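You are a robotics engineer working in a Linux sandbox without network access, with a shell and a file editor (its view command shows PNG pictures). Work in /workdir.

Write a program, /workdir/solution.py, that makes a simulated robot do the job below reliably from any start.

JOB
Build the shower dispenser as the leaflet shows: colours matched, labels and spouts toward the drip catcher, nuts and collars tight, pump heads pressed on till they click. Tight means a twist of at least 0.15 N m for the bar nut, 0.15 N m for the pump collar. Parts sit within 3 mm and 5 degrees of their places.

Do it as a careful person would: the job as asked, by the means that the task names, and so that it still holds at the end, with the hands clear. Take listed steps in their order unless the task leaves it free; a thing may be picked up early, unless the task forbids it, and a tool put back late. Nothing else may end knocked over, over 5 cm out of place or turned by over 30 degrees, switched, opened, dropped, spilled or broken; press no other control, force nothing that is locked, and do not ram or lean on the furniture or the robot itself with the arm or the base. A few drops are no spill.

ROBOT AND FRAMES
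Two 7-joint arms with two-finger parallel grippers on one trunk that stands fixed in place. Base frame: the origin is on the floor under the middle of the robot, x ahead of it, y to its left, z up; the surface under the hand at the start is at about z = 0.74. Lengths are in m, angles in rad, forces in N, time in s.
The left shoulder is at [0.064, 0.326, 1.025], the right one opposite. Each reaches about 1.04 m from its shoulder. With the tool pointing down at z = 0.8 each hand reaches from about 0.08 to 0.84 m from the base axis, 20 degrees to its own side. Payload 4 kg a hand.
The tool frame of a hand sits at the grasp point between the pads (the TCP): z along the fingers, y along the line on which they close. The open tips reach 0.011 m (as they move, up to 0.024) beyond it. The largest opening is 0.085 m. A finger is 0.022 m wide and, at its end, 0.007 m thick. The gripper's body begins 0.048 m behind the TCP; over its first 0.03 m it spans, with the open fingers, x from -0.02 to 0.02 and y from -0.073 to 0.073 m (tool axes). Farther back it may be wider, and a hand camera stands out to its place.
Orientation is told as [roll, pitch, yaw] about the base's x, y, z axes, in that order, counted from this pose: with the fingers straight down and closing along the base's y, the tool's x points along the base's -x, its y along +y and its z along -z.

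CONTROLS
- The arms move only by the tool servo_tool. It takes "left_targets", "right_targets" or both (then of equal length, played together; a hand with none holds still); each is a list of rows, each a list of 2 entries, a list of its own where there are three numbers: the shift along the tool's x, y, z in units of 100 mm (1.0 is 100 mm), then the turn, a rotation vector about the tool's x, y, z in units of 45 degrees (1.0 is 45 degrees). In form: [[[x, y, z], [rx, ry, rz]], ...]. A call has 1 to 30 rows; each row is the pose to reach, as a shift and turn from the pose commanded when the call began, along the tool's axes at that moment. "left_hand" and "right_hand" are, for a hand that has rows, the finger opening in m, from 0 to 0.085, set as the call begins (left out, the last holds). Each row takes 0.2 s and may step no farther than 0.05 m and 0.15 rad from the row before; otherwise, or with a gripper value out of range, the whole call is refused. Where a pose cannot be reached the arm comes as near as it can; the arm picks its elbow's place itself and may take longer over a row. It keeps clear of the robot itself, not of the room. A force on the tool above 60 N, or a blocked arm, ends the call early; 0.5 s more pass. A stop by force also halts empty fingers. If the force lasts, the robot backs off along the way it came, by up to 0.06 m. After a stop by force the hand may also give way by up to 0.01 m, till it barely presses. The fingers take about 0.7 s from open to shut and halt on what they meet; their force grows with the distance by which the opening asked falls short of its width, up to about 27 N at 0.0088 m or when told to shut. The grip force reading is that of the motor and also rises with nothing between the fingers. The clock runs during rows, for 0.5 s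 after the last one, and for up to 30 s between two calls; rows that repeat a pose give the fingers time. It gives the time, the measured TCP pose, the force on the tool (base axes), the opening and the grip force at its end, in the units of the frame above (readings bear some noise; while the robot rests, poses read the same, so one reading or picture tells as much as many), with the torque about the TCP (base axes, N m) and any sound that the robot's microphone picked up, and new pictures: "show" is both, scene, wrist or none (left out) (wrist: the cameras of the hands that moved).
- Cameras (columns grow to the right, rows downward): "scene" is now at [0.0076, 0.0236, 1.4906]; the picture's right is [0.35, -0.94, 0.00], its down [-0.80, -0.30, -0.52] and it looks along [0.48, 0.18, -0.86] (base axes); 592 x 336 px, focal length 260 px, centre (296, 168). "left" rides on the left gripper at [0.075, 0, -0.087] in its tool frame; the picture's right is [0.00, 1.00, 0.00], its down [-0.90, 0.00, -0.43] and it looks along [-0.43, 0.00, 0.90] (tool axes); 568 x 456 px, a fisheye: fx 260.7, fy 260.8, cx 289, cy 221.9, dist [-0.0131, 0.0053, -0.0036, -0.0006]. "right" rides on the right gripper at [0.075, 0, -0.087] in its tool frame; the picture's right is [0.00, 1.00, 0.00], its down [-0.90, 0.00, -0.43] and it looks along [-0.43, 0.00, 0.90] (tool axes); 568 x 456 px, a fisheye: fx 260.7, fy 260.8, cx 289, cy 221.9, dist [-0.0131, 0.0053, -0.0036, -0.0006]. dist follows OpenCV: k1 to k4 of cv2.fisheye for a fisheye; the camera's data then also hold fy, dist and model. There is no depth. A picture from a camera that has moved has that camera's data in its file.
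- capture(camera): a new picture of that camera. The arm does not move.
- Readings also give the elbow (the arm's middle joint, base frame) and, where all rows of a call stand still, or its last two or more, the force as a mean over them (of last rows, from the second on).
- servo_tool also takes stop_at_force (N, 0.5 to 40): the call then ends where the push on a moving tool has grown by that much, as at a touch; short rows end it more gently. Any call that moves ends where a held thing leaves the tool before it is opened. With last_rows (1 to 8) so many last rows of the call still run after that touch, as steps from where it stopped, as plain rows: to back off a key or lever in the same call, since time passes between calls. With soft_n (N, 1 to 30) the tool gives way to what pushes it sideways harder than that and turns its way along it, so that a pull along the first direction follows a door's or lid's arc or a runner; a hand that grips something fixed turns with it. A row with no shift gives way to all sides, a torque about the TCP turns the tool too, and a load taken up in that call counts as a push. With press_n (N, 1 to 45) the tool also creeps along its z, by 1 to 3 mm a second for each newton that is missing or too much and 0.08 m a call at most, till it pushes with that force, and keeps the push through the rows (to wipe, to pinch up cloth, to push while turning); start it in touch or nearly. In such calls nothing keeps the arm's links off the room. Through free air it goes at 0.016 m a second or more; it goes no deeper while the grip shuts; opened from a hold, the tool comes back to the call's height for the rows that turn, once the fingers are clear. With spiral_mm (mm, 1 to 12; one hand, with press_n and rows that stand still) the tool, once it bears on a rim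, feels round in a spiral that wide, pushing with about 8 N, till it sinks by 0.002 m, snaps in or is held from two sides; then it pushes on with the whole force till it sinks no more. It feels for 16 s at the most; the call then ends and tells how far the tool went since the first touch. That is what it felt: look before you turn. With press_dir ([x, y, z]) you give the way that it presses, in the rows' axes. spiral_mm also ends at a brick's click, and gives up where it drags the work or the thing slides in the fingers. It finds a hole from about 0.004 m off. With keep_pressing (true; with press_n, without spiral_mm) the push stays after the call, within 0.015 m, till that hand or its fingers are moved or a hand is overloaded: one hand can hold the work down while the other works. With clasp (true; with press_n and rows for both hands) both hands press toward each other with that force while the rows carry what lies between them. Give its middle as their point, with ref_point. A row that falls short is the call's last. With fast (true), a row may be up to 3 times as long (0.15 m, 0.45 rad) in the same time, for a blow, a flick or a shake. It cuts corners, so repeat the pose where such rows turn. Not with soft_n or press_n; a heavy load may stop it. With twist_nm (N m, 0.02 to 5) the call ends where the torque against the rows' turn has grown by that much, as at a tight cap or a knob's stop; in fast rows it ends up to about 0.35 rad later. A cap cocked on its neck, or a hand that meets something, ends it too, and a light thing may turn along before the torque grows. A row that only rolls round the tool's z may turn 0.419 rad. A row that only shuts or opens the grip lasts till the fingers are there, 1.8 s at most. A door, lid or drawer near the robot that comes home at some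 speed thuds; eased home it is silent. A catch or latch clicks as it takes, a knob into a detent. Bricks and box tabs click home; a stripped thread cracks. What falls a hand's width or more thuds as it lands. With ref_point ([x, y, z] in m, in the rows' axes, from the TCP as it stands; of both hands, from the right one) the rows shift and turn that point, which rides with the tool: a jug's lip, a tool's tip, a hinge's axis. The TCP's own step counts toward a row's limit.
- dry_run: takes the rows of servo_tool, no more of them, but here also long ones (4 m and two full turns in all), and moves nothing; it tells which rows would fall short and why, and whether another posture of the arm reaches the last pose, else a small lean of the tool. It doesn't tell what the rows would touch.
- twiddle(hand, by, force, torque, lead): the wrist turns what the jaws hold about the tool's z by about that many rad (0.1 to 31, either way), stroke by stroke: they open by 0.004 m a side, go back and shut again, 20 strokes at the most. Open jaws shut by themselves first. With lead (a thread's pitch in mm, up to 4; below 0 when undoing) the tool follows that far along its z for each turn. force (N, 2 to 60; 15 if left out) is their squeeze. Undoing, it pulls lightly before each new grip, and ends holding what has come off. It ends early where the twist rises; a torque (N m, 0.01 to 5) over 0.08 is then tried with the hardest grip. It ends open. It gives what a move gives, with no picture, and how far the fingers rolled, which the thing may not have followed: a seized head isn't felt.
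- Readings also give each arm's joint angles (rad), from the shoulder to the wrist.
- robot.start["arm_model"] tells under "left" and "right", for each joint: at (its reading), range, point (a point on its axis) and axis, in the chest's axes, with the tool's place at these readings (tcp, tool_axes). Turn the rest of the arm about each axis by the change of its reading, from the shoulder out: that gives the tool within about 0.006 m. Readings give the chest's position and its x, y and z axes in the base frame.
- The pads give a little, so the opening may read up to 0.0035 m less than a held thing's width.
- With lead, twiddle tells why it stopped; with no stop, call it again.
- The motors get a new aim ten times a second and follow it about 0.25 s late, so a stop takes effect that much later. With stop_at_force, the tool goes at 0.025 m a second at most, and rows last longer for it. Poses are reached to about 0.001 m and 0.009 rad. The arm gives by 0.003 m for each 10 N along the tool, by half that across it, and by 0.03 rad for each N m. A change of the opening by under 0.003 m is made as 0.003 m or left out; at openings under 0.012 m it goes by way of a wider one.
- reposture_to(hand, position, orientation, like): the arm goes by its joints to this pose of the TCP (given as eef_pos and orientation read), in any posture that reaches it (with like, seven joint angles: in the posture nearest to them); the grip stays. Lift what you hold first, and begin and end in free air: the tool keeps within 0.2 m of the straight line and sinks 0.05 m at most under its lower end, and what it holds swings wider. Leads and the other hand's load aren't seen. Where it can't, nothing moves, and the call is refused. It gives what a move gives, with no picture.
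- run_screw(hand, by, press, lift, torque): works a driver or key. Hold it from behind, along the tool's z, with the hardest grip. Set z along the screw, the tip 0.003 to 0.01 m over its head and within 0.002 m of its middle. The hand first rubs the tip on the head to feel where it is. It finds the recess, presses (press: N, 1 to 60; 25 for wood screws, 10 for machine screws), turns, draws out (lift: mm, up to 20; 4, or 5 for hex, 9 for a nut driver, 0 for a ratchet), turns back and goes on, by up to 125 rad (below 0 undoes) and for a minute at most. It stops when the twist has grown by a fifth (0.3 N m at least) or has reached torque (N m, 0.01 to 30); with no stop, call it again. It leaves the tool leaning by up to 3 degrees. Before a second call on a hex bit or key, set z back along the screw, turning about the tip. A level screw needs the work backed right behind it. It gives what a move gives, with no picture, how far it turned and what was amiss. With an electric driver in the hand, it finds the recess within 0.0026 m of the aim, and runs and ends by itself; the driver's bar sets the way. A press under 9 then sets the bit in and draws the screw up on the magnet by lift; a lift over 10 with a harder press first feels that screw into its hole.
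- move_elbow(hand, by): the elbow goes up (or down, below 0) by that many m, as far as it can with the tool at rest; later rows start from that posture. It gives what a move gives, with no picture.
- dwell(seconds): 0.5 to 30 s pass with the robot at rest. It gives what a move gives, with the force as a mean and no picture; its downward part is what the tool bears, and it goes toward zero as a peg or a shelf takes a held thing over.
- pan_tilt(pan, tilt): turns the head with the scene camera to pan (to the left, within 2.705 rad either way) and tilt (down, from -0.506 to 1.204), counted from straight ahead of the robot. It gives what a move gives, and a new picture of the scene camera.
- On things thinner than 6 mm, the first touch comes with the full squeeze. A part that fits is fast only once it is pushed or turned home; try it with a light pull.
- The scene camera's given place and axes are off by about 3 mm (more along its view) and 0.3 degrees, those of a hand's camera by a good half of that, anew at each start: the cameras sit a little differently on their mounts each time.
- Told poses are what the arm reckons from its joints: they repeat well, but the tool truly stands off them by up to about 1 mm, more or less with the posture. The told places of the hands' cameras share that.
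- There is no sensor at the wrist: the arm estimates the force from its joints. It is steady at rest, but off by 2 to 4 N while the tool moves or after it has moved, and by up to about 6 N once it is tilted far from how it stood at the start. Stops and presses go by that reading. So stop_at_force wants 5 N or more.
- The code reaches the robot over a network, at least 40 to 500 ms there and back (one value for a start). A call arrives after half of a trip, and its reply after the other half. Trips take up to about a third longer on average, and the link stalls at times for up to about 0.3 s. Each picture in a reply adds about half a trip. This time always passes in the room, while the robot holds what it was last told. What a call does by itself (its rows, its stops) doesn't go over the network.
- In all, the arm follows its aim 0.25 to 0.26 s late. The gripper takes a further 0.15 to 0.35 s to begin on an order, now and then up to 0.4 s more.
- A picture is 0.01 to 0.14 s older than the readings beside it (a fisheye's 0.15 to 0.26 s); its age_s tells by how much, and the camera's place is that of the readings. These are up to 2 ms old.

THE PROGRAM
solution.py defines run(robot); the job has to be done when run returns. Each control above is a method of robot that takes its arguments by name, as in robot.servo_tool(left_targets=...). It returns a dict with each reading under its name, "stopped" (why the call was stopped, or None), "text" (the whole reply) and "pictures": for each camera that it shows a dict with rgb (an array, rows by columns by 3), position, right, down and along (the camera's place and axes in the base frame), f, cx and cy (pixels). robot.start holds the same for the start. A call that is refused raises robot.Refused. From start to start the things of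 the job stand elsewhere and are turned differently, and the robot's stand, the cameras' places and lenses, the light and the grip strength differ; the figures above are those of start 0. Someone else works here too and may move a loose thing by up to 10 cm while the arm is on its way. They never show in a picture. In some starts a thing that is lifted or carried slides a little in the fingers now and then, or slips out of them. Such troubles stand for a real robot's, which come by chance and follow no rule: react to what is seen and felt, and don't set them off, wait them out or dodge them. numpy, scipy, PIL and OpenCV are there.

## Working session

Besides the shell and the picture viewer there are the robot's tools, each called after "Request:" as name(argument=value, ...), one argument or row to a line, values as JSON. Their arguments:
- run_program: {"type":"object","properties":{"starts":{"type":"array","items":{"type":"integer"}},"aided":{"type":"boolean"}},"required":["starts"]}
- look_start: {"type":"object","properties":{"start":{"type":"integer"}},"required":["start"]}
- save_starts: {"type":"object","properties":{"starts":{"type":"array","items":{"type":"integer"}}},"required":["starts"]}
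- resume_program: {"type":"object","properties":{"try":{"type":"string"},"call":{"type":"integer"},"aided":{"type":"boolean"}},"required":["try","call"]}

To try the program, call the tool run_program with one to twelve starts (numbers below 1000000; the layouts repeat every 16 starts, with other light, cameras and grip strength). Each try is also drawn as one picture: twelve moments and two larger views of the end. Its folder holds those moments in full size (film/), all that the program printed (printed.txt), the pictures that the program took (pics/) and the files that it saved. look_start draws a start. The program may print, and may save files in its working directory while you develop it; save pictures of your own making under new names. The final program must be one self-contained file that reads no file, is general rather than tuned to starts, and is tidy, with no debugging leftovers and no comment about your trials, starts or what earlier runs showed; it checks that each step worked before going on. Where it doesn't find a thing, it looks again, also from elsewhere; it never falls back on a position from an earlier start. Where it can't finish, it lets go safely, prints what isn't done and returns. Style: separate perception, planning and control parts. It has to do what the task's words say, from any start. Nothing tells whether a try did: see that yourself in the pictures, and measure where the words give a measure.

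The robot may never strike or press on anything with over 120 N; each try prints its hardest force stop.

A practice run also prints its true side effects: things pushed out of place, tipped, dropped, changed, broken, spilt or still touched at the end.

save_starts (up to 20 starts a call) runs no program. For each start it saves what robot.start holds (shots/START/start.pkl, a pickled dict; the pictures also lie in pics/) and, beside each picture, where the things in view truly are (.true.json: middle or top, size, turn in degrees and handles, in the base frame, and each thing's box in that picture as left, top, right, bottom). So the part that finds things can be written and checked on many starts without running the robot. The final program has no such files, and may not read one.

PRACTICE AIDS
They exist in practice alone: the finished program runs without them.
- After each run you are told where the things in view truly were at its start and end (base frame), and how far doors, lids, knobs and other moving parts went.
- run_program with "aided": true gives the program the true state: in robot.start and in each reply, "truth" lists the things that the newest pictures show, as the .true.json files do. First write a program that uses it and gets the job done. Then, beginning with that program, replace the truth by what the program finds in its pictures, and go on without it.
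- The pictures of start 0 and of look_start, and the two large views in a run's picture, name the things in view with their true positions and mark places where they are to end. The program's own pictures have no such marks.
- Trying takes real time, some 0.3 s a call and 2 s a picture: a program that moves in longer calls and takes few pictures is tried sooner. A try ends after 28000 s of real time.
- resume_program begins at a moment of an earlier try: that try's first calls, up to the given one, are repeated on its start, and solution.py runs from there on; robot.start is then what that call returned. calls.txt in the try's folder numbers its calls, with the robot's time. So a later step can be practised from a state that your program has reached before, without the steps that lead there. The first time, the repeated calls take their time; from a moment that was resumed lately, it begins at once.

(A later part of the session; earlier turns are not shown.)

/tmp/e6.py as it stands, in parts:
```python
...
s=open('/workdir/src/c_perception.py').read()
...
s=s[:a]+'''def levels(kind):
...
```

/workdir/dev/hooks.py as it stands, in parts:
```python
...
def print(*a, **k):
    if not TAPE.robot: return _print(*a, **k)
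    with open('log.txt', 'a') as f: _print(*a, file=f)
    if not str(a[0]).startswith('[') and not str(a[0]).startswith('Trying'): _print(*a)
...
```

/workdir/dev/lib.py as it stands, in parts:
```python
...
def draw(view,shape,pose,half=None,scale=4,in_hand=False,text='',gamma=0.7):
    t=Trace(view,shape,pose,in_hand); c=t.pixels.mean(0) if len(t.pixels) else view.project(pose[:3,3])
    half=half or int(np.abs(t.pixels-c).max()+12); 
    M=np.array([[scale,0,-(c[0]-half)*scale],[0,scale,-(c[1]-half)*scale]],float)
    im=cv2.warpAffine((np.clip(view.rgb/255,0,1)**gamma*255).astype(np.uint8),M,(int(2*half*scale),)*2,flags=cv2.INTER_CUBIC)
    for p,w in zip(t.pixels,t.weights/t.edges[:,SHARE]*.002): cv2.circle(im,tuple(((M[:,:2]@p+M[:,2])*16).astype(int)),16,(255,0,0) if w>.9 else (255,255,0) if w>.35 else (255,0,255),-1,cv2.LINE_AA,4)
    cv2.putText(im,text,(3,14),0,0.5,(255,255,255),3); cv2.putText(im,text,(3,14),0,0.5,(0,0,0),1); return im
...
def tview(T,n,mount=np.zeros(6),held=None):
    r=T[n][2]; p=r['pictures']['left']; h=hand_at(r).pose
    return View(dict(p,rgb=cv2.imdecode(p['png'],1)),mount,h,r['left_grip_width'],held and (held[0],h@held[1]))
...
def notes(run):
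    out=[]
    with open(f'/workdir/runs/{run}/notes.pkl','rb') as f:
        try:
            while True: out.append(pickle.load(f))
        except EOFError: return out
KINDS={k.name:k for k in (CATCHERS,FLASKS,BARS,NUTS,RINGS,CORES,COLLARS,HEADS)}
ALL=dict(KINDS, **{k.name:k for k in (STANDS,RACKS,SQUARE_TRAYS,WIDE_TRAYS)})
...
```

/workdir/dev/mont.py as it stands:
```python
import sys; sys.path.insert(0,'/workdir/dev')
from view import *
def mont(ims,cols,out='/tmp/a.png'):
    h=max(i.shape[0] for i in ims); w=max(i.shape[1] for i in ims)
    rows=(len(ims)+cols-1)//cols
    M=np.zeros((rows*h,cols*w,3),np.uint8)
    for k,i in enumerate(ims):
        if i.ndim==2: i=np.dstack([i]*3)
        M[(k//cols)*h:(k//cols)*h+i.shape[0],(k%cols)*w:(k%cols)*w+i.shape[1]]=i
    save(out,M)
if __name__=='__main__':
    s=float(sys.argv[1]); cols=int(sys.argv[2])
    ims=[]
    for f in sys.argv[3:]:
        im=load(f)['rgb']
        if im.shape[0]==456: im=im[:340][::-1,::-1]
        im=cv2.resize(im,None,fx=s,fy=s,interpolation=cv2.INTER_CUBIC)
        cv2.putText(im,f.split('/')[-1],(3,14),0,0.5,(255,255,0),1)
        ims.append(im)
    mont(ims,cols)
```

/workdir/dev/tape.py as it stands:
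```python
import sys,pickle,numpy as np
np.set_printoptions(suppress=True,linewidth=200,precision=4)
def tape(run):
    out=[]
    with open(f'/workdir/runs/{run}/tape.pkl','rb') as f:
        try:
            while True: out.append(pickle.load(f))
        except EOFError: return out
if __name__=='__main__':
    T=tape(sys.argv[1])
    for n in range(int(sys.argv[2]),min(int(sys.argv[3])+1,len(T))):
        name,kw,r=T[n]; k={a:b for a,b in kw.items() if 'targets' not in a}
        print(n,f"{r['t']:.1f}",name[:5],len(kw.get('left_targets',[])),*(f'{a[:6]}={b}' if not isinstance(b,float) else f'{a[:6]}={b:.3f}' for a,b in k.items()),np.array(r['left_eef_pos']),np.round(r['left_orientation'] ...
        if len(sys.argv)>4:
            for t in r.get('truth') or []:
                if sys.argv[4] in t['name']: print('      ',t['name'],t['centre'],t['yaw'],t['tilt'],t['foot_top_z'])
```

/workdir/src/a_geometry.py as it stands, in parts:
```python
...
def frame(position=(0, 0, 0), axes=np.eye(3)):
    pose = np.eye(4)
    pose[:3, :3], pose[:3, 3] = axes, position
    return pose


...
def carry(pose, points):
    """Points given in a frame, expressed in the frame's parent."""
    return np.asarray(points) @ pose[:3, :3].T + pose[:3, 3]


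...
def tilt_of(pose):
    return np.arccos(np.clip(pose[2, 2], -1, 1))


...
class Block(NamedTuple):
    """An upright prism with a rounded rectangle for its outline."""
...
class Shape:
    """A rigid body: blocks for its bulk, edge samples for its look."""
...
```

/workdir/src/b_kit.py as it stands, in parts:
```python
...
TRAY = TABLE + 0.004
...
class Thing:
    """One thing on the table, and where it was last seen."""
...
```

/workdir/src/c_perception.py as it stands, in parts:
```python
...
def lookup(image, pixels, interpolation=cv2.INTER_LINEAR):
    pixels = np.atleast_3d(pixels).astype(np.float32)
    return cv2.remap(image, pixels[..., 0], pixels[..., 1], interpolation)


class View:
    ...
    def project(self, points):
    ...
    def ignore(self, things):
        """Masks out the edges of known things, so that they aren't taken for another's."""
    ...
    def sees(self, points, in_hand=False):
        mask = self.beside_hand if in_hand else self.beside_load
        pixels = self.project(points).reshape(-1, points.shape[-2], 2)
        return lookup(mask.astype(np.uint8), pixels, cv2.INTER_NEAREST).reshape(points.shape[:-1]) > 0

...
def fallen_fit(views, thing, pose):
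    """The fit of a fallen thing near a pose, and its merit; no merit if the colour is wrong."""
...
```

```bash
cd /workdir; cat > dev/rs <<'E'
#!/bin/bash
# recovery summary
grep -v -E "   (at|in hand|seat|inserted|measured|sits True|picked|screwed|pressed|not sighted|searched True|found) |STEP|slipped out|set down for a|mount|servo_tool (snap|click)|twiddle" runs/$1/log.txt | sed -E 's/ +/ /g; s/ [0-9]+s\]/]/; s/Trying again: /TA /; s/ cpu [0-9]+//; s/blind False //; s/(0\.[0-9]{3})[0-9]/\1/g; s/tcp in thing//' | awk '/RESULT ok/ && !d {next} /DROP|TA|fallen/ {d=1} /RESULT/ {d=0} {print}' | cut -c1-${2:-170}
E
dev/rs 028_start48 150;
```

```text
[127] DROP nut share 0.41 at [0.333 0.009 0.918 ]
[128] ~ servo_tool thud None
[139] fallen? 9 nut [0.337 0.053 0.758 ] tilt 5 score 0.88 seen 2.15 [([0.336, 0.054, 0.759], 0)]
[154] fallen? 4 nut [0.336 0.053 0.759] tilt 1 score 0.87 seen 2.54 [([0.336, 0.054, 0.759], 0), ([0.392, -0.148, 0.75], 0)]
[157] grasp cost 10.3 span 0.024 slack 0.020  [-0.1 -0.3 24.6]
[167] put down at [0.506 0.603 0.745 ] tilt 0 pitch 0.02 F [ 1.8 2. -0.2]
[183] fallen? 4 nut [0.507 0.602 0.751 ] tilt 2 score 0.84 seen 2.99 [([0.506, 0.603, 0.75], 0)]
[208] RESULT ok nut
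[242] DROP ring share -0.32 at [ 0.327 -0.02 0.782]
[254] fallen? 9 ring [ 0.328 -0.019 0.749] tilt 2 score 0.95 seen 3.60 [([0.328, -0.02, 0.748], 0), ([0.327, -0.085, 0.748], 0), ([0.327, 0.045, 0.748
[269] fallen? 4 ring [ 0.328 -0.019 0.749] tilt 1 score 0.92 seen 3.60 [([0.328, -0.02, 0.748], 0), ([0.327, -0.085, 0.748], 0), ([0.327, 0.045, 0.748
[287] RESULT ok orange ring
[327] DROP pump core share 0.66 at [0.401 0.152 1.0205]
[328] ~ servo_tool thud None
[329] ~ servo_tool thud None
[341] fallen? 9 pump core [0.477 0.268 0.752] tilt 90 score 0.53 seen 1.09 [([0.117, 0.303, 0.009], 84)]
[348] fallen? 4 pump core [0.471 0.287 0.791] tilt 129 score 0.43 seen 1.23 [([0.117, 0.303, 0.009], 84)]
TA there was no room to grasp the pump core.
[355] fallen? 4 pump core [0.472 0.272 0.759] tilt 91 score 0.50 seen 1.26 [([0.117, 0.303, 0.009], 84)]
TA there was no room to grasp the pump core.
[362] fallen? 4 pump core [0.472 0.271 0.762 ] tilt 90 score 0.47 seen 1.30 [([0.117, 0.303, 0.009], 84)]
TA there was no room to grasp the pump core.
[369] fallen? 4 pump core [0.467 0.256 0.760] tilt 94 score 0.48 seen 1.29 [([0.117, 0.303, 0.009], 84)]
TA there was no room to grasp the pump core.
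[376] fallen? 4 pump core [0.466 0.256 0.762] tilt 90 score 0.47 seen 1.33 [([0.117, 0.303, 0.009], 84)]
TA there was no room to grasp the pump core.
[383] fallen? 4 pump core [0.468 0.261 0.763] tilt 88 score 0.48 seen 1.35 [([0.117, 0.303, 0.009], 84)]
[383] RESULT FAILED pump core there was no room to grasp the pump core
[389] DROP pump core share -0.28 at [ 0.546 -0.049 0.897]
[401] fallen? 9 pump core [ 0.547 -0.049 0.812] tilt 1 score 0.53 seen 1.03 [([0.117, 0.303, 0.009], 84), ([0.546, -0.049, 0.812], 0), ([0.545, -0.119
[405] fallen? 4 pump core [ 0.546 -0.047 0.813] tilt 2 score 0.49 seen 0.91 [([0.117, 0.303, 0.009], 84), ([0.546, -0.049, 0.812], 0), ([0.545, -0.119
[421] RESULT ok pump core
[450] DROP collar share 0.31 at [0.365 0.085 0.917]
[451] ~ servo_tool thud None
[462] fallen? 9 collar [0.490 0.038 0.879] tilt 107 score 0.62 seen 1.68 [([0.243, -0.146, 0.757], 90)]
[466] fallen? 4 collar None [([0.243, -0.146, 0.757], 90)]
[466] searched False fallen True
[505] fallen? 39 collar [ 0.393 -0.018 0.753] tilt 5 score 0.88 seen 1.04 [([0.243, -0.146, 0.757], 90)]
[520] fallen? 4 collar [ 0.393 -0.018 0.753] tilt 1 score 0.88 seen 2.07 [([0.243, -0.146, 0.757], 90)]
[547] RESULT ok collar
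[562] fallen? 9 collar [ 0.394 -0.085 0.765] tilt 165 score 0.73 seen 1.19 [([0.243, -0.146, 0.757], 90)]
[577] fallen? 4 collar [ 0.394 -0.083 0.753] tilt 2 score 0.86 seen 2.30 [([0.243, -0.146, 0.757], 90)]
[586] DROP collar share -0.08 at [ 0.394 -0.083 0.843]
[598] fallen? 9 collar [ 0.391 -0.085 0.758] tilt 16 score 0.70 seen 0.71 [([0.243, -0.146, 0.757], 90)]
[613] fallen? 4 collar [ 0.394 -0.084 0.753] tilt 0 score 0.88 seen 1.66 [([0.243, -0.146, 0.757], 90)]
[644] RESULT ok collar
[660] fallen? 9 collar [ 0.529 -0.120 0.762] tilt 89 score 0.50 seen 1.85 [([0.243, -0.146, 0.757], 90)]
[675] fallen? 4 collar None [([0.243, -0.146, 0.757], 90)]
[675] searched False fallen False
[715] fallen? 39 collar [ 0.244 -0.145 0.757] tilt 152 score 0.42 seen 4.06 [([0.243, -0.146, 0.757], 90)]
[730] fallen? 4 collar [ 0.244 -0.146 0.757] tilt 90 score 0.63 seen 2.28 [([0.243, -0.146, 0.757], 90)]
[733] grasp cost 11.9 span 0.033 slack 0.020  [-0. -8. 25.5]
[743] put down at [0.461 0.603 0.745 ] tilt 0 pitch -0.70 F [ 3.5 -1.1 -1.9]
[759] fallen? 4 collar [0.462 0.603 0.753] tilt 178 score 0.78 seen 4.06 [([0.462, 0.604, 0.753], 180)]
[762] grasp cost 22.9 span 0.033 slack 0.020  [-9.5 -2.5 -4.2]
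[772] put down at [0.465 0.611 0.761] tilt 90 pitch -0.61 F [ 3.3 -2.6 -0.6]
[788] fallen? 4 collar [0.459 0.603 0.760] tilt 90 score 0.61 seen 2.28 [([0.459, 0.604, 0.761], 90)]
[791] grasp cost 11.9 span 0.033 slack 0.020  [-7.7 -2.1 25.4]
[801] put down at [0.416 0.638 0.745 ] tilt 0 pitch -0.70 F [ 4.5 -0.2 -3.9]
[817] fallen? 4 collar [0.417 0.638 0.753] tilt 2 score 0.87 seen 3.25 [([0.416, 0.639, 0.753], 0)]
[846] RESULT ok collar
[858] DROP pump head share 0.64 at [0.364 0.106 0.925]
[859] ~ servo_tool thud None
[870] fallen? 9 pump head [0.350 0.104 0.769] tilt 42 score 0.46 seen 1.67 [([0.46, 0.014, 0.755], 4)]
[885] fallen? 4 pump head [0.348 0.106 0.753] tilt 174 score 0.68 seen 1.97 [([0.46, 0.014, 0.755], 4)]
[889] grasp cost 25.7 span 0.064 slack 0.020  [ 7.1 -19.4 2.6]
[899] put down at [0.506 0.626 0.758] tilt 90 pitch -0.49 F [ 3.9 0.2 -3. ]
[915] fallen? 4 pump head [0.567 0.638 0.765] tilt 95 score 0.42 seen 1.50 [([0.46, 0.014, 0.755], 5)]
[918] grasp cost 13.9 span 0.064 slack 0.020  [ 4.7 -20.1 22.5]
TA the fingers missed the pump head.
[938] fallen? 4 pump head [0.565 0.601 0.752] tilt 91 score 0.38 seen 1.48 [([0.46, 0.014, 0.755], 5)]
[941] grasp cost 24.7 span 0.064 slack 0.020  [ 17.4 -19.6 18.8]
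TA the fingers missed the pump head.
[961] fallen? 4 pump head None [([0.46, 0.014, 0.755], 5)]
[961] searched False fallen True
[971] fallen? 9 pump head [0.484 0.408 0.766] tilt 109 score 0.49 seen 1.59 [([0.46, 0.014, 0.755], 5)]
[983] fallen? 4 pump head None [([0.46, 0.014, 0.755], 5)]
[983] searched False fallen True
[1023] fallen? 39 pump head [0.225 0.368 0.763] tilt 99 score 0.39 seen 1.78 [([0.46, 0.014, 0.755], 5)]
[1038] fallen? 4 pump head None [([0.46, 0.014, 0.755], 5)]
[1038] searched False fallen True
[1066] RESULT FAILED pump head the pump head isn't to be seen
[1074] DROP pump head share -0.13 at [ 0.478 -0.051 0.842]
[1086] fallen? 9 pump head [0.461 0.013 0.755] tilt 5 score 0.78 seen 0.79 [([0.46, 0.014, 0.755], 5)]
[1101] fallen? 4 pump head [0.460 0.013 0.754] tilt 10 score 0.73 seen 1.47 [([0.46, 0.014, 0.755], 5)]
[1132] RESULT ok pump head
[1148] fallen? 9 pump head [0.640 0.140 0.754] tilt 94 score 0.51 seen 1.83 []
[1163] fallen? 4 pump head [0.632 0.170 0.750] tilt 92 score 0.49 seen 1.54 []
TA there was no room to grasp the pump head.
[1179] fallen? 4 pump head [0.633 0.172 0.754] tilt 92 score 0.53 seen 1.54 [([0.413, 0.265, 0.909], 0)]
TA something is in the hand's way.
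[1202] fallen? 4 pump head [0.662 0.149 0.765] tilt 91 score 0.54 seen 1.54 [([0.413, 0.265, 0.909], 0)]
[1205] grasp cost 14.6 span 0.064 slack 0.020  [ 4.6 -20.1 22.2]
TA the fingers were held up beside the pump head.
[1224] fallen? 4 pump head [0.667 0.185 0.761 ] tilt 91 score 0.44 seen 1.74 []
[1227] grasp cost 15.0 span 0.064 slack 0.020  [ 3.9 -20.1 22.7]
TA the fingers were held up beside the pump head.
[1246] fallen? 4 pump head [0.663 0.153 0.752] tilt 87 score 0.49 seen 1.56 []
[1249] grasp cost 15.8 span 0.064 slack 0.020  [ -7.6 -20.1 23.3]
TA the fingers were held up beside the pump head.
[1269] fallen? 4 pump head [0.654 0.170 0.754] tilt 92 score 0.46 seen 1.54 []
TA there was no room to grasp the pump head.
[1285] fallen? 4 pump head [0.654 0.174 0.753 ] tilt 92 score 0.52 seen 1.54 [([0.413, 0.265, 0.909], 0)]
[1295] grasp cost 25.8 span 0.064 slack 0.020  [ 8.1 -20.1 16.7]
[1301] RESULT FAILED pump head the fingers were held up beside the pump head
[1302] END
```

```bash
cd /workdir; for s in 56 57; do echo == $s; dev/rs 028_start$s 120 | grep -v -E "thud|searched False" | sed 's/fallen? //'; done
```

```text
== 56
[128] DROP nut share 0.57 at [0.376 0.023 0.917]
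[140] 9 nut [0.414 0.086 0.750] tilt 163 score 0.46 seen 3.55 [([0.41, 0.087, 0.752], 90)]
[153] 4 nut [0.414 0.085 0.749] tilt 4 score 0.39 seen 2.99 [([0.41, 0.087, 0.752], 90)]
[166] 9 nut [0.329 0.163 0.868] tilt 27 score 0.59 seen 1.48 [([0.41, 0.087, 0.752], 90)]
[170] 4 nut [0.329 0.162 0.876] tilt 161 score 0.61 seen 2.56 [([0.41, 0.087, 0.752], 90)]
TA there was no room to grasp the nut.
[174] 4 nut [0.331 0.163 0.87 ] tilt 21 score 0.63 seen 2.07 [([0.41, 0.087, 0.752], 90)]
TA there was no room to grasp the nut.
[178] 4 nut [0.331 0.163 0.868] tilt 21 score 0.59 seen 1.83 [([0.41, 0.087, 0.752], 90)]
TA there was no room to grasp the nut.
[182] 4 nut [0.329 0.163 0.876] tilt 162 score 0.58 seen 2.01 [([0.41, 0.087, 0.752], 90)]
TA there was no room to grasp the nut.
[186] 4 nut [0.329 0.162 0.873] tilt 8 score 0.72 seen 2.22 [([0.41, 0.087, 0.752], 90)]
TA there was no room to grasp the nut.
[190] 4 nut [0.329 0.162 0.873] tilt 15 score 0.63 seen 1.47 [([0.41, 0.087, 0.752], 90)]
[190] RESULT FAILED nut there was no room to grasp the nut
[229] DROP ring share 0.76 at [0.377 0.150 0.916]
[241] 9 ring [0.374 0.158 0.862] tilt 3 score 0.75 seen 3.05 [([0.373, 0.158, 0.861], 0)]
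[245] 4 ring [0.374 0.158 0.861] tilt 1 score 0.84 seen 3.22 [([0.373, 0.158, 0.861], 0), ([0.282, -0.047, 0.748
[247] grasp cost 10.6 span 0.037 slack 0.020  [-0.4 -0.1 23.7]
[257] put down at [0.367 0.506 0.745 ] tilt 0 pitch 0.03 F [ 2.1 -0.8 2.6]
[273] 4 ring [0.367 0.507 0.749 ] tilt 1 score 0.92 seen 3.60 [([0.367, 0.506, 0.748], 0)]
[291] RESULT ok orange ring
[346] DROP pump core share 0.35 at [0.465 0.027 1.0206]
[358] 9 pump core [0.579 0.025 0.766] tilt 109 score 0.52 seen 1.33 [([0.432, 0.122, 0.749], 84)]
[373] 4 pump core [0.587 0.072 0.764] tilt 104 score 0.41 seen 1.40 [([0.432, 0.122, 0.749], 84), ([0.499, -0.14
TA something is in the hand's way.
[398] 4 pump core [0.592 0.057 0.756] tilt 90 score 0.39 seen 1.40 [([0.432, 0.122, 0.749], 84), ([0.499, -0.145
TA something is in the hand's way.
[419] 4 pump core [0.587 0.042 0.757] tilt 90 score 0.42 seen 1.39 [([0.432, 0.122, 0.749], 84), ([0.499, -0.145
TA something is in the hand's way.
[439] 4 pump core [0.587 0.057 0.759] tilt 85 score 0.41 seen 1.40 [([0.432, 0.122, 0.749], 84), ([0.499, -0.145
TA something is in the hand's way.
[461] 4 pump core [0.596 0.045 0.756] tilt 89 score 0.43 seen 1.41 [([0.432, 0.122, 0.749], 84), ([0.499, -0.145
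TA something is in the hand's way.
[487] 4 pump core [0.601 0.042 0.756] tilt 89 score 0.43 seen 1.39 [([0.432, 0.122, 0.749], 84)]
[494] RESULT FAILED pump core something is in the hand's way
[502] DROP pump core share 0.54 at [0.427 0.034 1.0218]
[514] 9 pump core [0.357 0.069 0.749] tilt 85 score 0.68 seen 1.41 [([0.432, 0.121, 0.749], 84), ([0.355, 0.068,
[527] 4 pump core [0.356 0.068 0.749] tilt 83 score 0.70 seen 1.36 [([0.432, 0.121, 0.749], 84), ([0.355, 0.068,
[529] grasp cost 24.2 span 0.012 slack 0.020  [ 0. 22.8 109.9]
TA the fingers missed the pump core.
[545] 4 pump core [0.348 0.062 0.748] tilt 83 score 0.72 seen 1.40 [([0.432, 0.122, 0.749], 84), ([0.347, 0.062,
[547] grasp cost 24.6 span 0.012 slack 0.020  [ 0. 25.4 112.6]
[567] 9 pump core [0.353 0.679 0.749] tilt 85 score 0.73 seen 1.40 [([0.432, 0.122, 0.749], 84), ([0.353, 0.678,
[582] 4 pump core [0.353 0.679 0.747] tilt 82 score 0.71 seen 1.42 [([0.432, 0.122, 0.749], 84), ([0.353, 0.678,
[601] RESULT ok pump core
[632] DROP collar share 0.14 at [ 0.354 -0.122 0.947]
[644] 9 collar [ 0.418 -0.032 0.753] tilt 3 score 0.87 seen 3.25 [([0.346, -0.046, 0.753], 0)]
[660] 4 collar [ 0.418 -0.033 0.753] tilt 0 score 0.85 seen 3.25 [([0.346, -0.046, 0.753], 0)]
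[686] RESULT ok collar
[697] DROP collar share -0.16 at [ 0.346 -0.045 0.831 ]
[709] 9 collar [ 0.348 -0.043 0.753] tilt 2 score 0.84 seen 3.25 [([0.347, -0.045, 0.753], 0)]
[724] 4 collar [ 0.348 -0.044 0.753] tilt 1 score 0.85 seen 3.25 [([0.347, -0.045, 0.753], 0)]
[749] RESULT ok collar
[790] DROP pump head share 0.80 at [0.451 0.196 0.942]
[802] 9 pump head [0.610 0.047 0.774] tilt 82 score 0.62 seen 1.44 [([0.45, 0.315, 0.752], 180)]
[818] 4 pump head [0.609 0.051 0.770] tilt 95 score 0.47 seen 1.45 [([0.45, 0.315, 0.752], 180)]
CRASH TypeError('Value after * must be an iterable, not NoneType') [('search', 1758), ('discover_fallen', 1013), ('<gene
[834] END
== 57
TA the drip catcher isn't where it was.
[39] grasp cost 13.4 span 0.034 slack 0.020  [-89.3 -0. 23.9]
TA the arm fell short.
[50] put down at [0.460 0.779 0.741 ] tilt 0 pitch 0.87 F [0.2 0.5 0.6]
[67] 4 drip catcher [0.462 0.781 0.748] tilt 1 score 0.80 seen 2.77 [([0.462, 0.781, 0.749], 0)]
[85] RESULT ok drip catcher
[141] ~ servo_tool None stopped in row 2 (left hand): it sank and bears again, or is held from two sides; the commanded 
[141] ~spiral [-0.001, -0.001, -0.012]
[170] DROP nut share 0.35 at [0.379 0.015 0.917]
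[182] 9 nut [0.395 0.055 0.768] tilt 1 score 0.76 seen 2.13 [([0.395, 0.055, 0.768], 0)]
[197] 4 nut [0.395 0.055 0.768] tilt 2 score 0.75 seen 2.67 [([0.395, 0.055, 0.768], 0), ([0.392, -0.148, 0.75],
[200] grasp cost 10.3 span 0.024 slack 0.020  [-0.5 0. 25.5]
[210] put down at [0.460 0.604 0.745 ] tilt 0 pitch -0.03 F [ 1.1 0.3 -0.6]
[226] 4 nut [0.461 0.604 0.750] tilt 2 score 0.85 seen 2.99 [([0.461, 0.605, 0.75], 0)]
[249] RESULT ok nut
[286] DROP ring share 0.83 at [0.433 0.215 0.916]
[298] 9 ring [0.339 0.314 0.745] tilt 1 score 0.87 seen 3.60 [([0.339, 0.314, 0.744], 0)]
[313] 4 ring [0.339 0.314 0.745] tilt 1 score 0.90 seen 3.60 [([0.339, 0.314, 0.744], 0)]
[332] RESULT ok orange ring
[373] DROP pump core share 0.66 at [0.476 0.215 1.0197]
[385] 9 pump core [0.609 0.132 0.776] tilt 115 score 0.52 seen 1.27 [([0.375, 0.339, 0.761], 103)]
[400] 4 pump core [0.615 0.184 0.765] tilt 111 score 0.42 seen 1.38 [([0.375, 0.339, 0.761], 103), ([0.545, -0.0
TA something is in the hand's way.
[420] 4 pump core [0.616 0.181 0.763] tilt 110 score 0.43 seen 1.37 [([0.375, 0.339, 0.761], 103), ([0.545, -0.0
TA something is in the hand's way.
[442] 4 pump core [0.618 0.178 0.763 ] tilt 100 score 0.40 seen 1.42 [([0.375, 0.339, 0.761], 103), ([0.545, -0.
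TA something is in the hand's way.
[468] 4 pump core [0.634 0.166 0.758] tilt 87 score 0.42 seen 1.40 [([0.375, 0.339, 0.761], 103), ([0.545, -0.04
TA something is in the hand's way.
[489] 4 pump core [0.642 0.116 0.766] tilt 108 score 0.39 seen 1.39 [([0.375, 0.339, 0.761], 103), ([0.545, -0.0
[499] grasp cost 25.4 span 0.012 slack 0.020  [ 0. 18.5 114.1]
TA the fingers missed the pump core.
[525] 4 pump core [0.662 0.155 0.756] tilt 89 score 0.50 seen 1.31 [([0.375, 0.339, 0.761], 103), ([0.545, -0.04
[529] RESULT FAILED pump core something is in the hand's way
[539] DROP pump core share 0.43 at [0.481 0.084 1.0203]
[551] 9 pump core [0.624 0.354 0.757] tilt 88 score 0.43 seen 1.42 [([0.375, 0.339, 0.761], 103), ([0.515, 0.14,
[563] 4 pump core None [([0.375, 0.339, 0.761], 103), ([0.515, 0.14, 0.749], 84)]
[603] 39 pump core [ 0.276 -0.096 0.771] tilt 65 score 0.39 seen 1.27 [([0.375, 0.339, 0.761], 103), ([0.515, 0.
[618] 4 pump core None [([0.375, 0.339, 0.761], 103), ([0.515, 0.14, 0.749], 84)]
[646] RESULT FAILED pump core the pump core isn't to be seen
[671] DROP collar share 0.69 at [0.425 0.232 0.948]
[683] 9 collar [0.470 0.25 0.861] tilt 18 score 0.56 seen 1.31 [([0.419, 0.249, 0.778], 175)]
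[687] 4 collar [0.471 0.249 0.864] tilt 33 score 0.54 seen 2.25 [([0.419, 0.249, 0.778], 175)]
[688] grasp cost 12.1 span 0.033 slack 0.020  [-0.6 11.4 33.8]
TA something is in the hand's way.
TA something is in the hand's way.
TA something is in the hand's way.
TA something is in the hand's way.
TA something is in the hand's way.
[716] RESULT FAILED collar something is in the hand's way
[732] DROP collar share 0.45 at [0.407 0.127 0.946]
[744] 9 collar [0.451 0.150 0.749] tilt 1 score 0.82 seen 2.96 [([0.404, 0.559, 0.785], 175)]
[757] 4 collar [0.450 0.151 0.750] tilt 7 score 0.88 seen 3.11 [([0.404, 0.559, 0.785], 175)]
TA there was no room to grasp the collar.
TA there was no room to grasp the collar.
TA there was no room to grasp the collar.
TA there was no room to grasp the collar.
TA there was no room to grasp the collar.
[766] RESULT FAILED collar there was no room to grasp the collar
CRASH ValueError('matmul: Input operand 0 does not have enough dimensions (has 0, gufunc core with signature (n?,k),(k,m
[806] END
```

```bash
cd /workdir; for s in 63; do echo == $s; dev/rs 028_start$s 120 | grep -v -E "thud|searched False" | sed 's/fallen? //'; done
```

```text
== 63
[98] ~spiral [-0.000, 0.001, -0.000]
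TA the flask doesn't go onto its seat.
[110] RESULT ok blue flask
[135] DROP nut share 0.52 at [0.495 0.026 0.917]
[147] 9 nut [0.524 0.077 0.746] tilt 5 score 0.86 seen 2.99 [([0.525, 0.078, 0.746], 0)]
[160] 4 nut [0.524 0.076 0.747 ] tilt 0 score 0.83 seen 2.99 [([0.525, 0.078, 0.746], 0)]
[186] RESULT ok nut
[221] DROP ring share -0.11 at [ 0.430 -0.058 0.83 ]
[233] 9 ring [ 0.429 -0.059 0.748] tilt 1 score 0.92 seen 3.60 [([0.431, -0.059, 0.748], 0), ([0.426, -0.122, 0.
[248] 4 ring [ 0.429 -0.059 0.749 ] tilt 1 score 0.91 seen 3.60 [([0.431, -0.059, 0.748], 0), ([0.426, -0.122, 0
[265] RESULT ok orange ring
[301] 9 ring [0.4 0.103 0.745] tilt 2 score 0.90 seen 3.60 [([0.593, 0.212, 0.861], 0), ([0.524, 0.194, 0.861], 
[316] 4 ring [0.399 0.102 0.745 ] tilt 1 score 0.92 seen 3.60 [([0.593, 0.212, 0.861], 0), ([0.524, 0.194, 0.861
[336] RESULT ok blue ring
[345] DROP pump core share 0.36 at [0.61 0.014 1.0203]
[357] 9 pump core [0.754 0.061 0.788] tilt 115 score 0.52 seen 1.35 [([0.651, -0.033, 0.812], 0), ([0.612, 0.069
[372] 4 pump core [0.761 0.074 0.759 ] tilt 87 score 0.43 seen 1.28 [([0.651, -0.033, 0.812], 0), ([0.612, 0.069
[376] grasp cost 23.1 span 0.013 slack 0.020  [ -4.9 18.2 115.4]
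TA the fingers missed the pump core.
[400] 4 pump core [0.775 0.057 0.761] tilt 83 score 0.42 seen 1.41 [([0.651, -0.033, 0.812], 0), ([0.612, 0.069,
[403] grasp cost 24.0 span 0.013 slack 0.020  [ -4.9 18.2 116.8]
TA the fingers missed the pump core.
[423] 4 pump core [0.786 0.057 0.757] tilt 91 score 0.43 seen 1.40 [([0.651, -0.033, 0.812], 0), ([0.612, 0.069,
TA something is in the hand's way.
[450] 4 pump core [0.795 0.068 0.757] tilt 90 score 0.47 seen 1.37 [([0.651, -0.033, 0.812], 0), ([0.612, 0.069,
TA something is in the hand's way.
TA something is in the hand's way.
[477] RESULT FAILED pump core something is in the hand's way
[486] DROP pump core share -0.21 at [ 0.649 -0.032 0.916]
[498] 9 pump core [0.610 0.068 0.748] tilt 85 score 0.66 seen 1.31 [([0.651, -0.033, 0.812], 0), ([0.612, 0.069,
[513] 4 pump core [0.611 0.067 0.748] tilt 83 score 0.64 seen 1.31 [([0.651, -0.033, 0.812], 0), ([0.612, 0.069,
[516] grasp cost 22.5 span 0.012 slack 0.020  [ -0. 17.7 122.1]
[526] put down at [0.59 0.521 0.757] tilt 90 pitch -0.12 F [1.2 3. 1.2]
[542] 4 pump core [0.558 0.572 0.753 ] tilt 83 score 0.75 seen 1.42 [([0.559, 0.574, 0.753], 84)]
[559] RESULT ok pump core
TA the fingers were held up beside the collar.
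[601] DROP collar share 0.38 at [0.495 0.059 0.947]
[613] 9 collar [0.593 0.209 0.859] tilt 179 score 0.47 seen 1.18 [([0.5, 0.003, 0.753], 0)]
[620] 4 collar [0.593 0.212 0.863 ] tilt 30 score 0.49 seen 1.75 [([0.5, 0.003, 0.753], 0)]
[621] grasp cost 12.0 span 0.033 slack 0.020  [-2.5 10.4 34.4]
[626] ~ servo_tool None stopped in row 4 (left hand): the held thing left the tool; the commanded pose is now the measur
[635] 9 collar [0.608 0.296 0.863] tilt 9 score 0.55 seen 3.25 []
[639] 4 collar [0.607 0.296 0.865] tilt 22 score 0.55 seen 3.19 []
[641] grasp cost 10.9 span 0.033 slack 0.020  [ 0.9 -0.3 28.3]
[645] ~ servo_tool None stopped in row 2 (left hand): the held thing left the tool; the commanded pose is now the measur
[654] 9 collar [0.493 0.126 0.750] tilt 177 score 0.62 seen 4.06 []
[666] 4 collar [0.493 0.126 0.751] tilt 174 score 0.71 seen 4.06 [([0.5, 0.003, 0.753], 0)]
[669] grasp cost 23.4 span 0.033 slack 0.020  [-8.4 -5.8 -6.4]
[679] put down at [0.565 0.573 0.761] tilt 90 pitch -0.65 F [0.7 2.2 2.1]
[695] 4 collar [0.556 0.576 0.761] tilt 90 score 0.63 seen 2.28 []
[698] grasp cost 12.4 span 0.033 slack 0.020  [-8.2 4.7 23.9]
[708] put down at [0.556 0.612 0.745 ] tilt 0 pitch 0.88 F [1.3 2.1 2.4]
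[724] 4 collar [0.556 0.612 0.753] tilt 178 score 0.79 seen 4.06 []
[727] grasp cost 22.9 span 0.033 slack 0.020  [ 5.4 9.3 -3.9]
[737] put down at [0.521 0.575 0.761] tilt 90 pitch -0.54 F [-0.1 1.4 0.6]
[749] DROP collar share 0.05 at [0.496 0.011 0.947]
[761] 9 collar [0.442 0.108 0.752] tilt 170 score 0.64 seen 4.06 [([0.443, 0.108, 0.749], 180)]
[776] 4 collar [0.441 0.106 0.751] tilt 174 score 0.72 seen 4.06 [([0.443, 0.108, 0.749], 180)]
[780] grasp cost 23.3 span 0.033 slack 0.020  [-8.9 -5.8 -5.9]
[790] put down at [0.522 0.478 0.761] tilt 90 pitch -0.62 F [1.3 1.8 0.4]
[806] 4 collar [0.519 0.469 0.761] tilt 90 score 0.54 seen 1.85 [([0.52, 0.47, 0.761], 90)]
[809] grasp cost 12.4 span 0.033 slack 0.020  [-8.2 4.7 23.9]
[819] put down at [0.549 0.752 0.741 ] tilt 0 pitch 0.87 F [1.2 2.3 2.6]
[835] 4 collar [0.548 0.751 0.749] tilt 178 score 0.72 seen 4.06 [([0.549, 0.753, 0.749], 180)]
[839] grasp cost 22.9 span 0.033 slack 0.020  [-9.9 0. -5.4]
[849] put down at [0.522 0.478 0.761] tilt 90 pitch -0.60 F [-0.8 0.9 0.9]
[865] 4 collar [0.516 0.469 0.761 ] tilt 90 score 0.55 seen 1.85 [([0.518, 0.47, 0.761], 90)]
[868] grasp cost 12.4 span 0.033 slack 0.020  [-9.4 -0. 24. ]
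[878] put down at [0.549 0.752 0.741 ] tilt 0 pitch 0.87 F [0.7 2.5 1.8]
[894] 4 collar [0.549 0.751 0.749] tilt 178 score 0.70 seen 4.06 [([0.55, 0.753, 0.749], 180)]
[897] grasp cost 22.9 span 0.033 slack 0.020  [-8.7 -2.3 -6.7]
[907] put down at [0.522 0.478 0.761] tilt 90 pitch -0.73 F [1.2 3. 0.1]
[923] 4 collar [0.519 0.468 0.761] tilt 84 score 0.49 seen 1.85 [([0.52, 0.468, 0.761], 90)]
[926] grasp cost 12.3 span 0.033 slack 0.020  [-8.3 2.2 24.9]
[936] put down at [0.604 0.544 0.745 ] tilt 0 pitch 0.77 F [1.8 1.9 0.2]
[971] RESULT ok collar
TA the fingers were held up beside the pump head.
TA the fingers were held up beside the pump head.
TA the fingers were held up beside the pump head.
[1001] grasp cost 3.1 span 0.025 slack 0.012  [ 0. 0. 34.5]
TA the fingers were held up beside the pump head.
[1008] grasp cost 4.1 span 0.025 slack 0.012  [ 0. 0. 34.5]
TA the fingers were held up beside the pump head.
[1016] grasp cost 5.1 span 0.025 slack 0.012  [ 0. 0. 34.5]
TA the fingers were held up beside the pump head.
[1025] grasp cost 5.9 span 0.025 slack 0.012  [ 1.6 2.3 35.2]
[1030] DROP pump head share 0.09 at [ 0.587 -0.002 0.943]
[1041] DROP pump head share -0.27 at [ 0.578 -0.101 0.805]
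[1053] 9 pump head [ 0.557 -0.100 0.752] tilt 22 score 0.78 seen 1.68 [([0.748, 0.121, 0.749], 90)]
[1068] 4 pump head [ 0.557 -0.100 0.754] tilt 22 score 0.71 seen 1.69 [([0.748, 0.121, 0.749], 90)]
[1071] grasp cost 11.0 span 0.024 slack 0.020  [-0. 0.8 30. ]
[1081] put down at [0.535 0.480 0.745 ] tilt 0 pitch -0.06 F [1.9 1.6 2.5]
[1097] 4 pump head [0.515 0.465 0.751] tilt 17 score 0.69 seen 1.69 [([0.748, 0.121, 0.749], 90)]
[1125] RESULT ok pump head
[1159] END
```

```bash
cd /workdir; cat >> dev/lib.py <<'E'
def search_at(run,call,T=None,mask=True):
    """the inputs of the search that ended at this call"""
    T=T or tape(run); a=[k for tag,n,k in notes(run) if tag=='search' and n==call][0]
    known=[Thing(ALL[n],None,p,sh and Shape([Block(*x) for x in sh[0]],sh[1],ALL[n].shape.period)) for n,p,sh in a['known']]
    V=[tview(T,n,a['mount']) for n in [n for n in range(call+1) if T[n][2]['pictures']][-a['views']:]]
    if mask:
        for v in V: v.ignore(known)
    return V,Thing(KINDS[a['kind']],a['colour'],a['pose'],fallen=True),known,a
def ortho(V,low,high,z=TRAY+.005,cell=.001,steep=12):
    x,y=np.meshgrid(np.arange(low[0],high[0],cell),np.arange(low[1],high[1],cell),indexing='ij'); P=np.dstack([x,y,0*x+z])[::-1,::-1]
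    tot=np.zeros(P.shape[:2]+(4,))
    for v in V:
        sl=np.hypot(P[...,0]-v.eye[0],P[...,1]-v.eye[1])/(v.eye[2]-z); w=v.sees(P,True)*np.exp(-steep*sl**2)
        tot+=np.dstack([lookup(v.rgb,v.project(P)),0*x+1])*w[...,None]
    return (tot[...,:3]/(tot[...,3:]+1e-12)).astype(np.uint8), lambda p:(int((high[1]-p[1])/cell),int((high[0]-p[0])/cell))
E
cat > /tmp/t57.py <<'E'
from lib import *
import mont
ims=[]
for run,call,p in (('028_start56',358,(0.432,0.122)),('028_start57',385,(.375,.339)),('028_start57',551,(.515,.14)),('028_start63',357,(.612,.069)),('028_start56',802,(.45,.315)),('028_start56',140,(.41,.087)),('028_start57',683,(.419,.249)),('028_start63',613,(.493,.126)),('028_start48',462,(.243,-.146))):
    V,t,known,a=search_at(run,call,mask=False); im,px=ortho(V,a['low'],a['high'],steep=40); im=im.copy()
    cv2.circle(im,px(p),40,(255,0,0),1); cv2.putText(im,f'{run[-2:]}:{call} {t.kind.name}',(3,14),0,.5,(255,255,0)); ims.append(cv2.resize(im,(440,440)))
mont.mont(ims,3)
E
dev/py /tmp/t57.py
```

```text
(no output)
```

View /tmp/a.png

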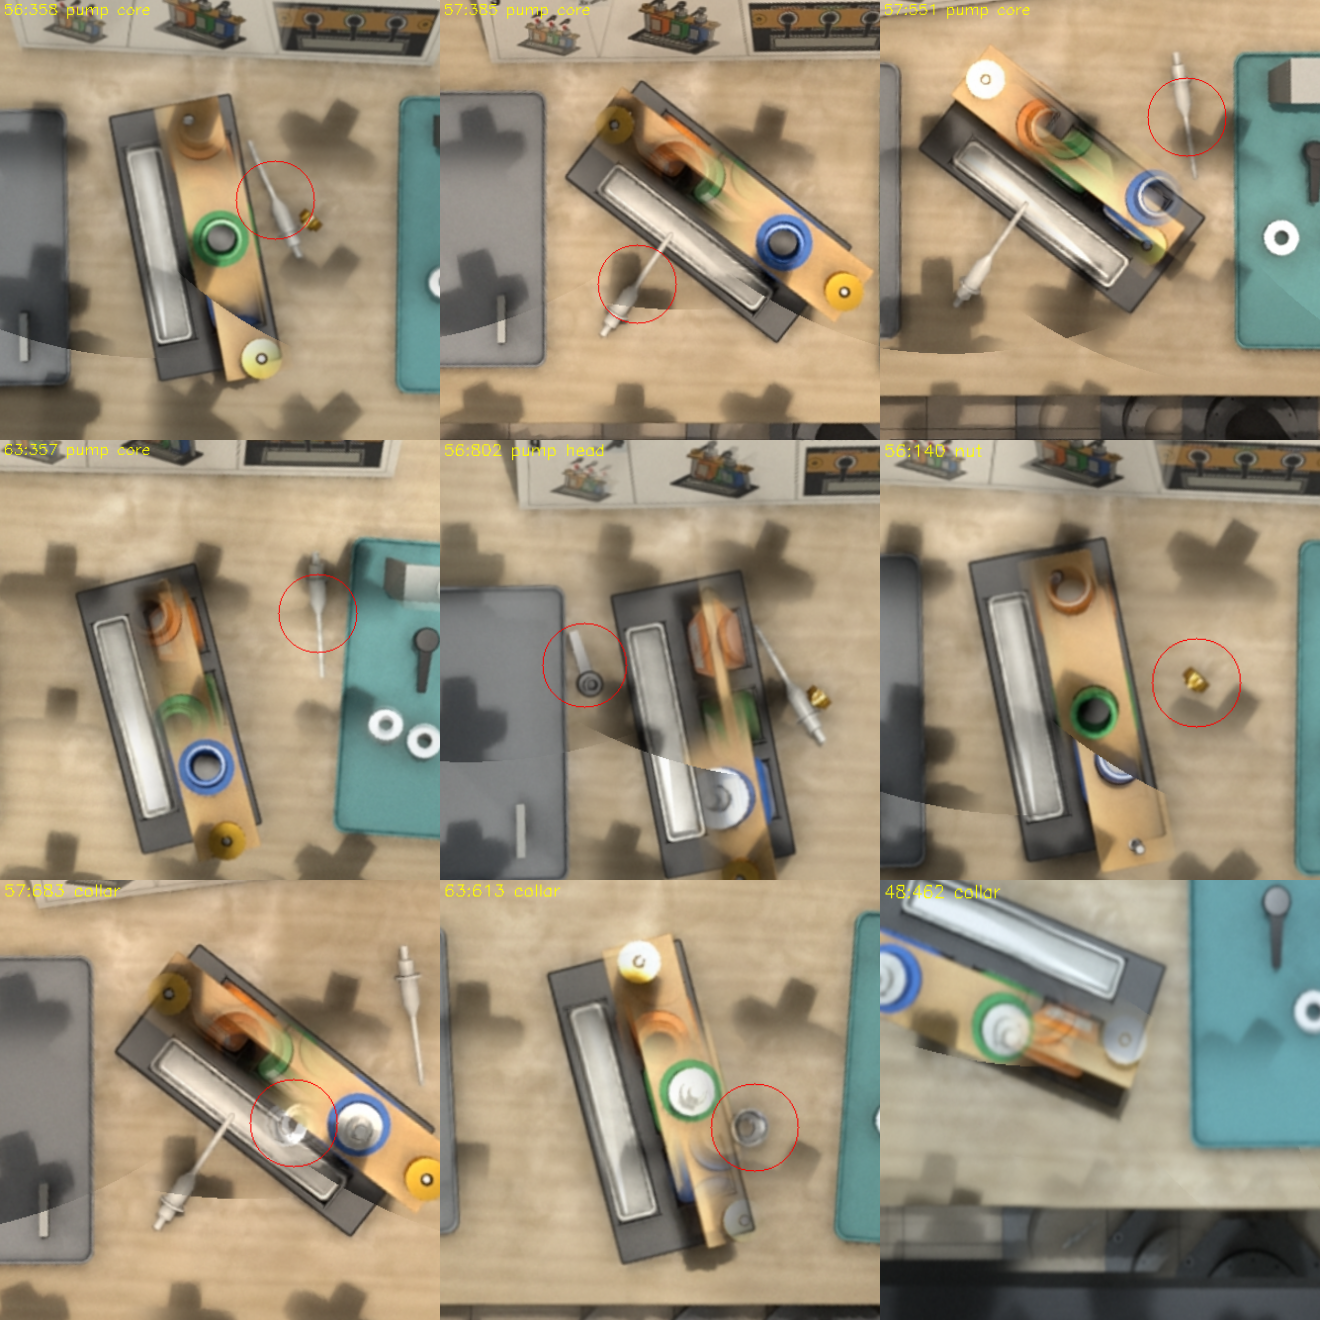

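```bash
cd /workdir; cat > /tmp/t58.py <<'E'
from lib import *
import mont
ims=[]
for run,call,p in (('028_start48',885,(0.348,0.106)),('028_start48',915,(.506,.626)),('028_start48',938,(.53,.62)),('028_start48',971,(.5,.55)),('028_start63',1068,(.557,-.1)),('028_start48',1163,(.64,.14))):
    V,t,known,a=search_at(run,call,mask=False); p=np.array(p); im,px=ortho(V,p-.11,p+.11,z=.755,cell=.0005,steep=40); im=im.copy()
    cv2.circle(im,px(p),3,(255,0,0),1); cv2.putText(im,f'{run[-2:]}:{call} {t.kind.name}',(3,14),0,.5,(255,255,0)); ims.append(cv2.resize(im,(440,440)))
mont.mont(ims,3)
E
dev/py /tmp/t58.py; python3 dev/tape.py 028_start48 887 901 | cut -c1-150
```

```text
887 2905.4 servo 23 left_h=0.084 [0.3483 0.1005 0.917 ] [ 1.   -1.74] w 0.084 F [ 5.   0.1 -5.3]  
888 2910.0 servo 20 stop_a=6.000 [0.3484 0.1001 0.8396] [ 1.   -1.74] w 0.084 F [ 5.4 -0.5 -5.3]  
889 2913.0 servo 12 stop_a=6.000 [0.3481 0.1002 0.7927] [ 1.   -1.74] w 0.084 F [ 7.1 -0.5 -4. ]  
890 2913.8 servo 1 [0.3482 0.1002 0.793 ] [ 1.   -1.74] w 0.084 F [ 7.2 -0.3 -3.9]  
891 2916.0 servo 8 stop_a=6.000 [0.3479 0.1003 0.7632] [ 1.   -1.74] w 0.084 F [ 5.9 -1.5 -0.8]  
892 2918.2 servo 5 left_h=0.000 [0.3481 0.1002 0.7623] [ 0.99 -1.74] w 0.0645 F [ 6.1 -0.7 -4.4]  
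893 2920.3 servo 5 [0.3476 0.1006 0.9481] [ 0.99 -1.74] w 0.0645 F [ 6.7 -0.3 -5.3]  
894 2925.1 servo 19 [0.5139 0.6084 0.9476] [-0.49 -2.62] w 0.0645 F [ 3.7 -1.8 -2.3]  
895 2929.7 servo 20 stop_a=6.000 [0.5139 0.6081 0.8686] [-0.49 -2.62] w 0.0645 F [ 3.5  0.  -1.1]  
896 2934.3 servo 20 stop_a=6.000 [0.5135 0.608  0.7908] [-0.49 -2.62] w 0.0645 F [ 3.6 -0.2 -1.3]  
897 2936.8 servo 9 stop_a=6.000 [0.5141 0.6083 0.7651] [-0.49 -2.62] w 0.0645 F [ 3.9  0.4 -2. ]  row 9 : the force on the tool changed by as much
898 2938.2 servo 2 stop_a=6.000 [0.514  0.6083 0.7651] [-0.49 -2.62] w 0.0645 F [ 3.5  0.3 -2.5]  row 2 : the force on the tool changed by as much
899 2940.2 servo 5 left_h=0.073 [0.514  0.6083 0.7651] [-0.49 -2.62] w 0.0732 F [ 3.9  0.2 -3. ]  
900 2941.8 servo 4 [0.5139 0.6079 0.9089] [-0.49 -2.62] w 0.0732 F [ 4.9 -1.1 -4.3]  
901 2943.6 servo 4 [0.4427 0.5645 0.9087] [-0.   -2.59] w 0.0732 F [ 4.  -0.1 -3.4]  
```

View /tmp/a.png

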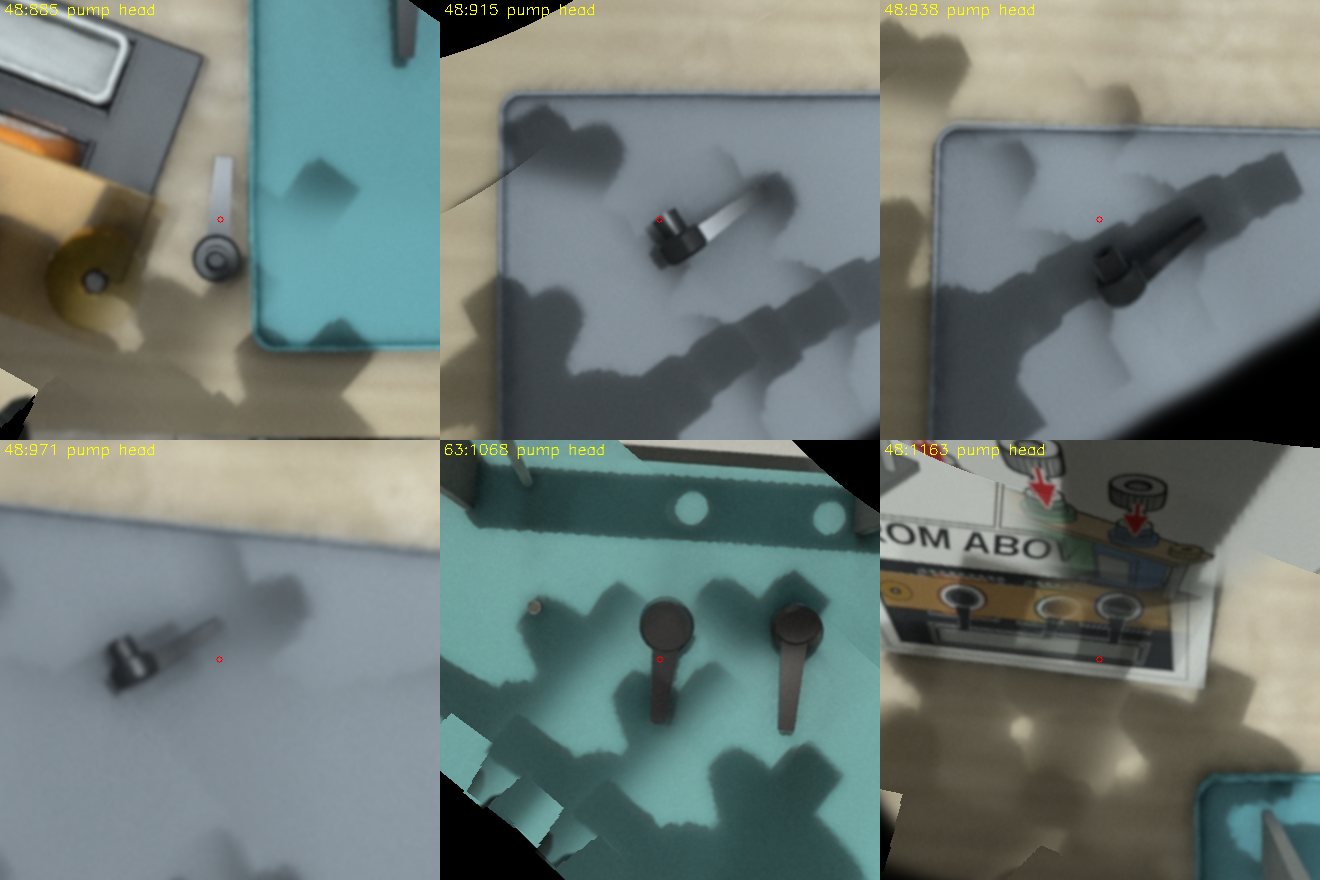

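```bash
cd /workdir; cat > /tmp/t59.py <<'E'
from lib import *
import mont
ims=[]
for run,call in (('028_start48',915),):
    V,t,known,a=search_at(run,call); s=t.kind.rescue.solid; print(t.pose,t.middle)
    best=None
    for dx,dy in product((-.012,-.006,0,.006,.012),repeat=2):
        m,f=fallen_fit(V,t,frame((dx,dy,0))@t.pose)
        if best is None or m>best[0]: best=m,f,dx,dy
    m,f,dx,dy=best; print(m,f.score,f.seen,dx,dy,carry(f.pose,s.middle),np.degrees(tilt_of(f.pose)))
    for v in V: ims.append(cv2.resize(draw(v,s,f.pose,scale=5),(420,420)))
    for v in V:
        y,z=np.meshgrid(np.arange(-.06,.024,.0002),np.arange(.034,-.008,-.0002)); im=lookup(v.rgb,v.project(carry(f.pose,np.dstack([0*y,y,z]))),cv2.INTER_CUBIC).clip(0,255)
        im=((im/255)**.6*255).astype(np.uint8).copy()
        for k in range(-50,30,10): cv2.line(im,(int((k/1e3+.06)/.0002),0),(int((k/1e3+.06)/.0002),8),(255,0,0))
        for k in (0,12.5,23): cv2.line(im,(0,int((.034-k/1e3)/.0002)),(420,int((.034-k/1e3)/.0002)),(255,0,0))
        ims.append(im)
mont.mont(ims,4)
E
dev/py /tmp/t59.py
```

```text
[[ 0.     -0.5    -0.866   0.5064]
 [-0.      0.866  -0.5     0.6267]
 [ 1.      0.      0.      0.7589]
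 [ 0.      0.      0.      1.    ]] [0.5064 0.6036 0.7589]
0.4728436217668214 0.5364218108834107 2.0139340816613873 0.006 0 [0.5096 0.6006 0.7533] 94.16214206688467
```

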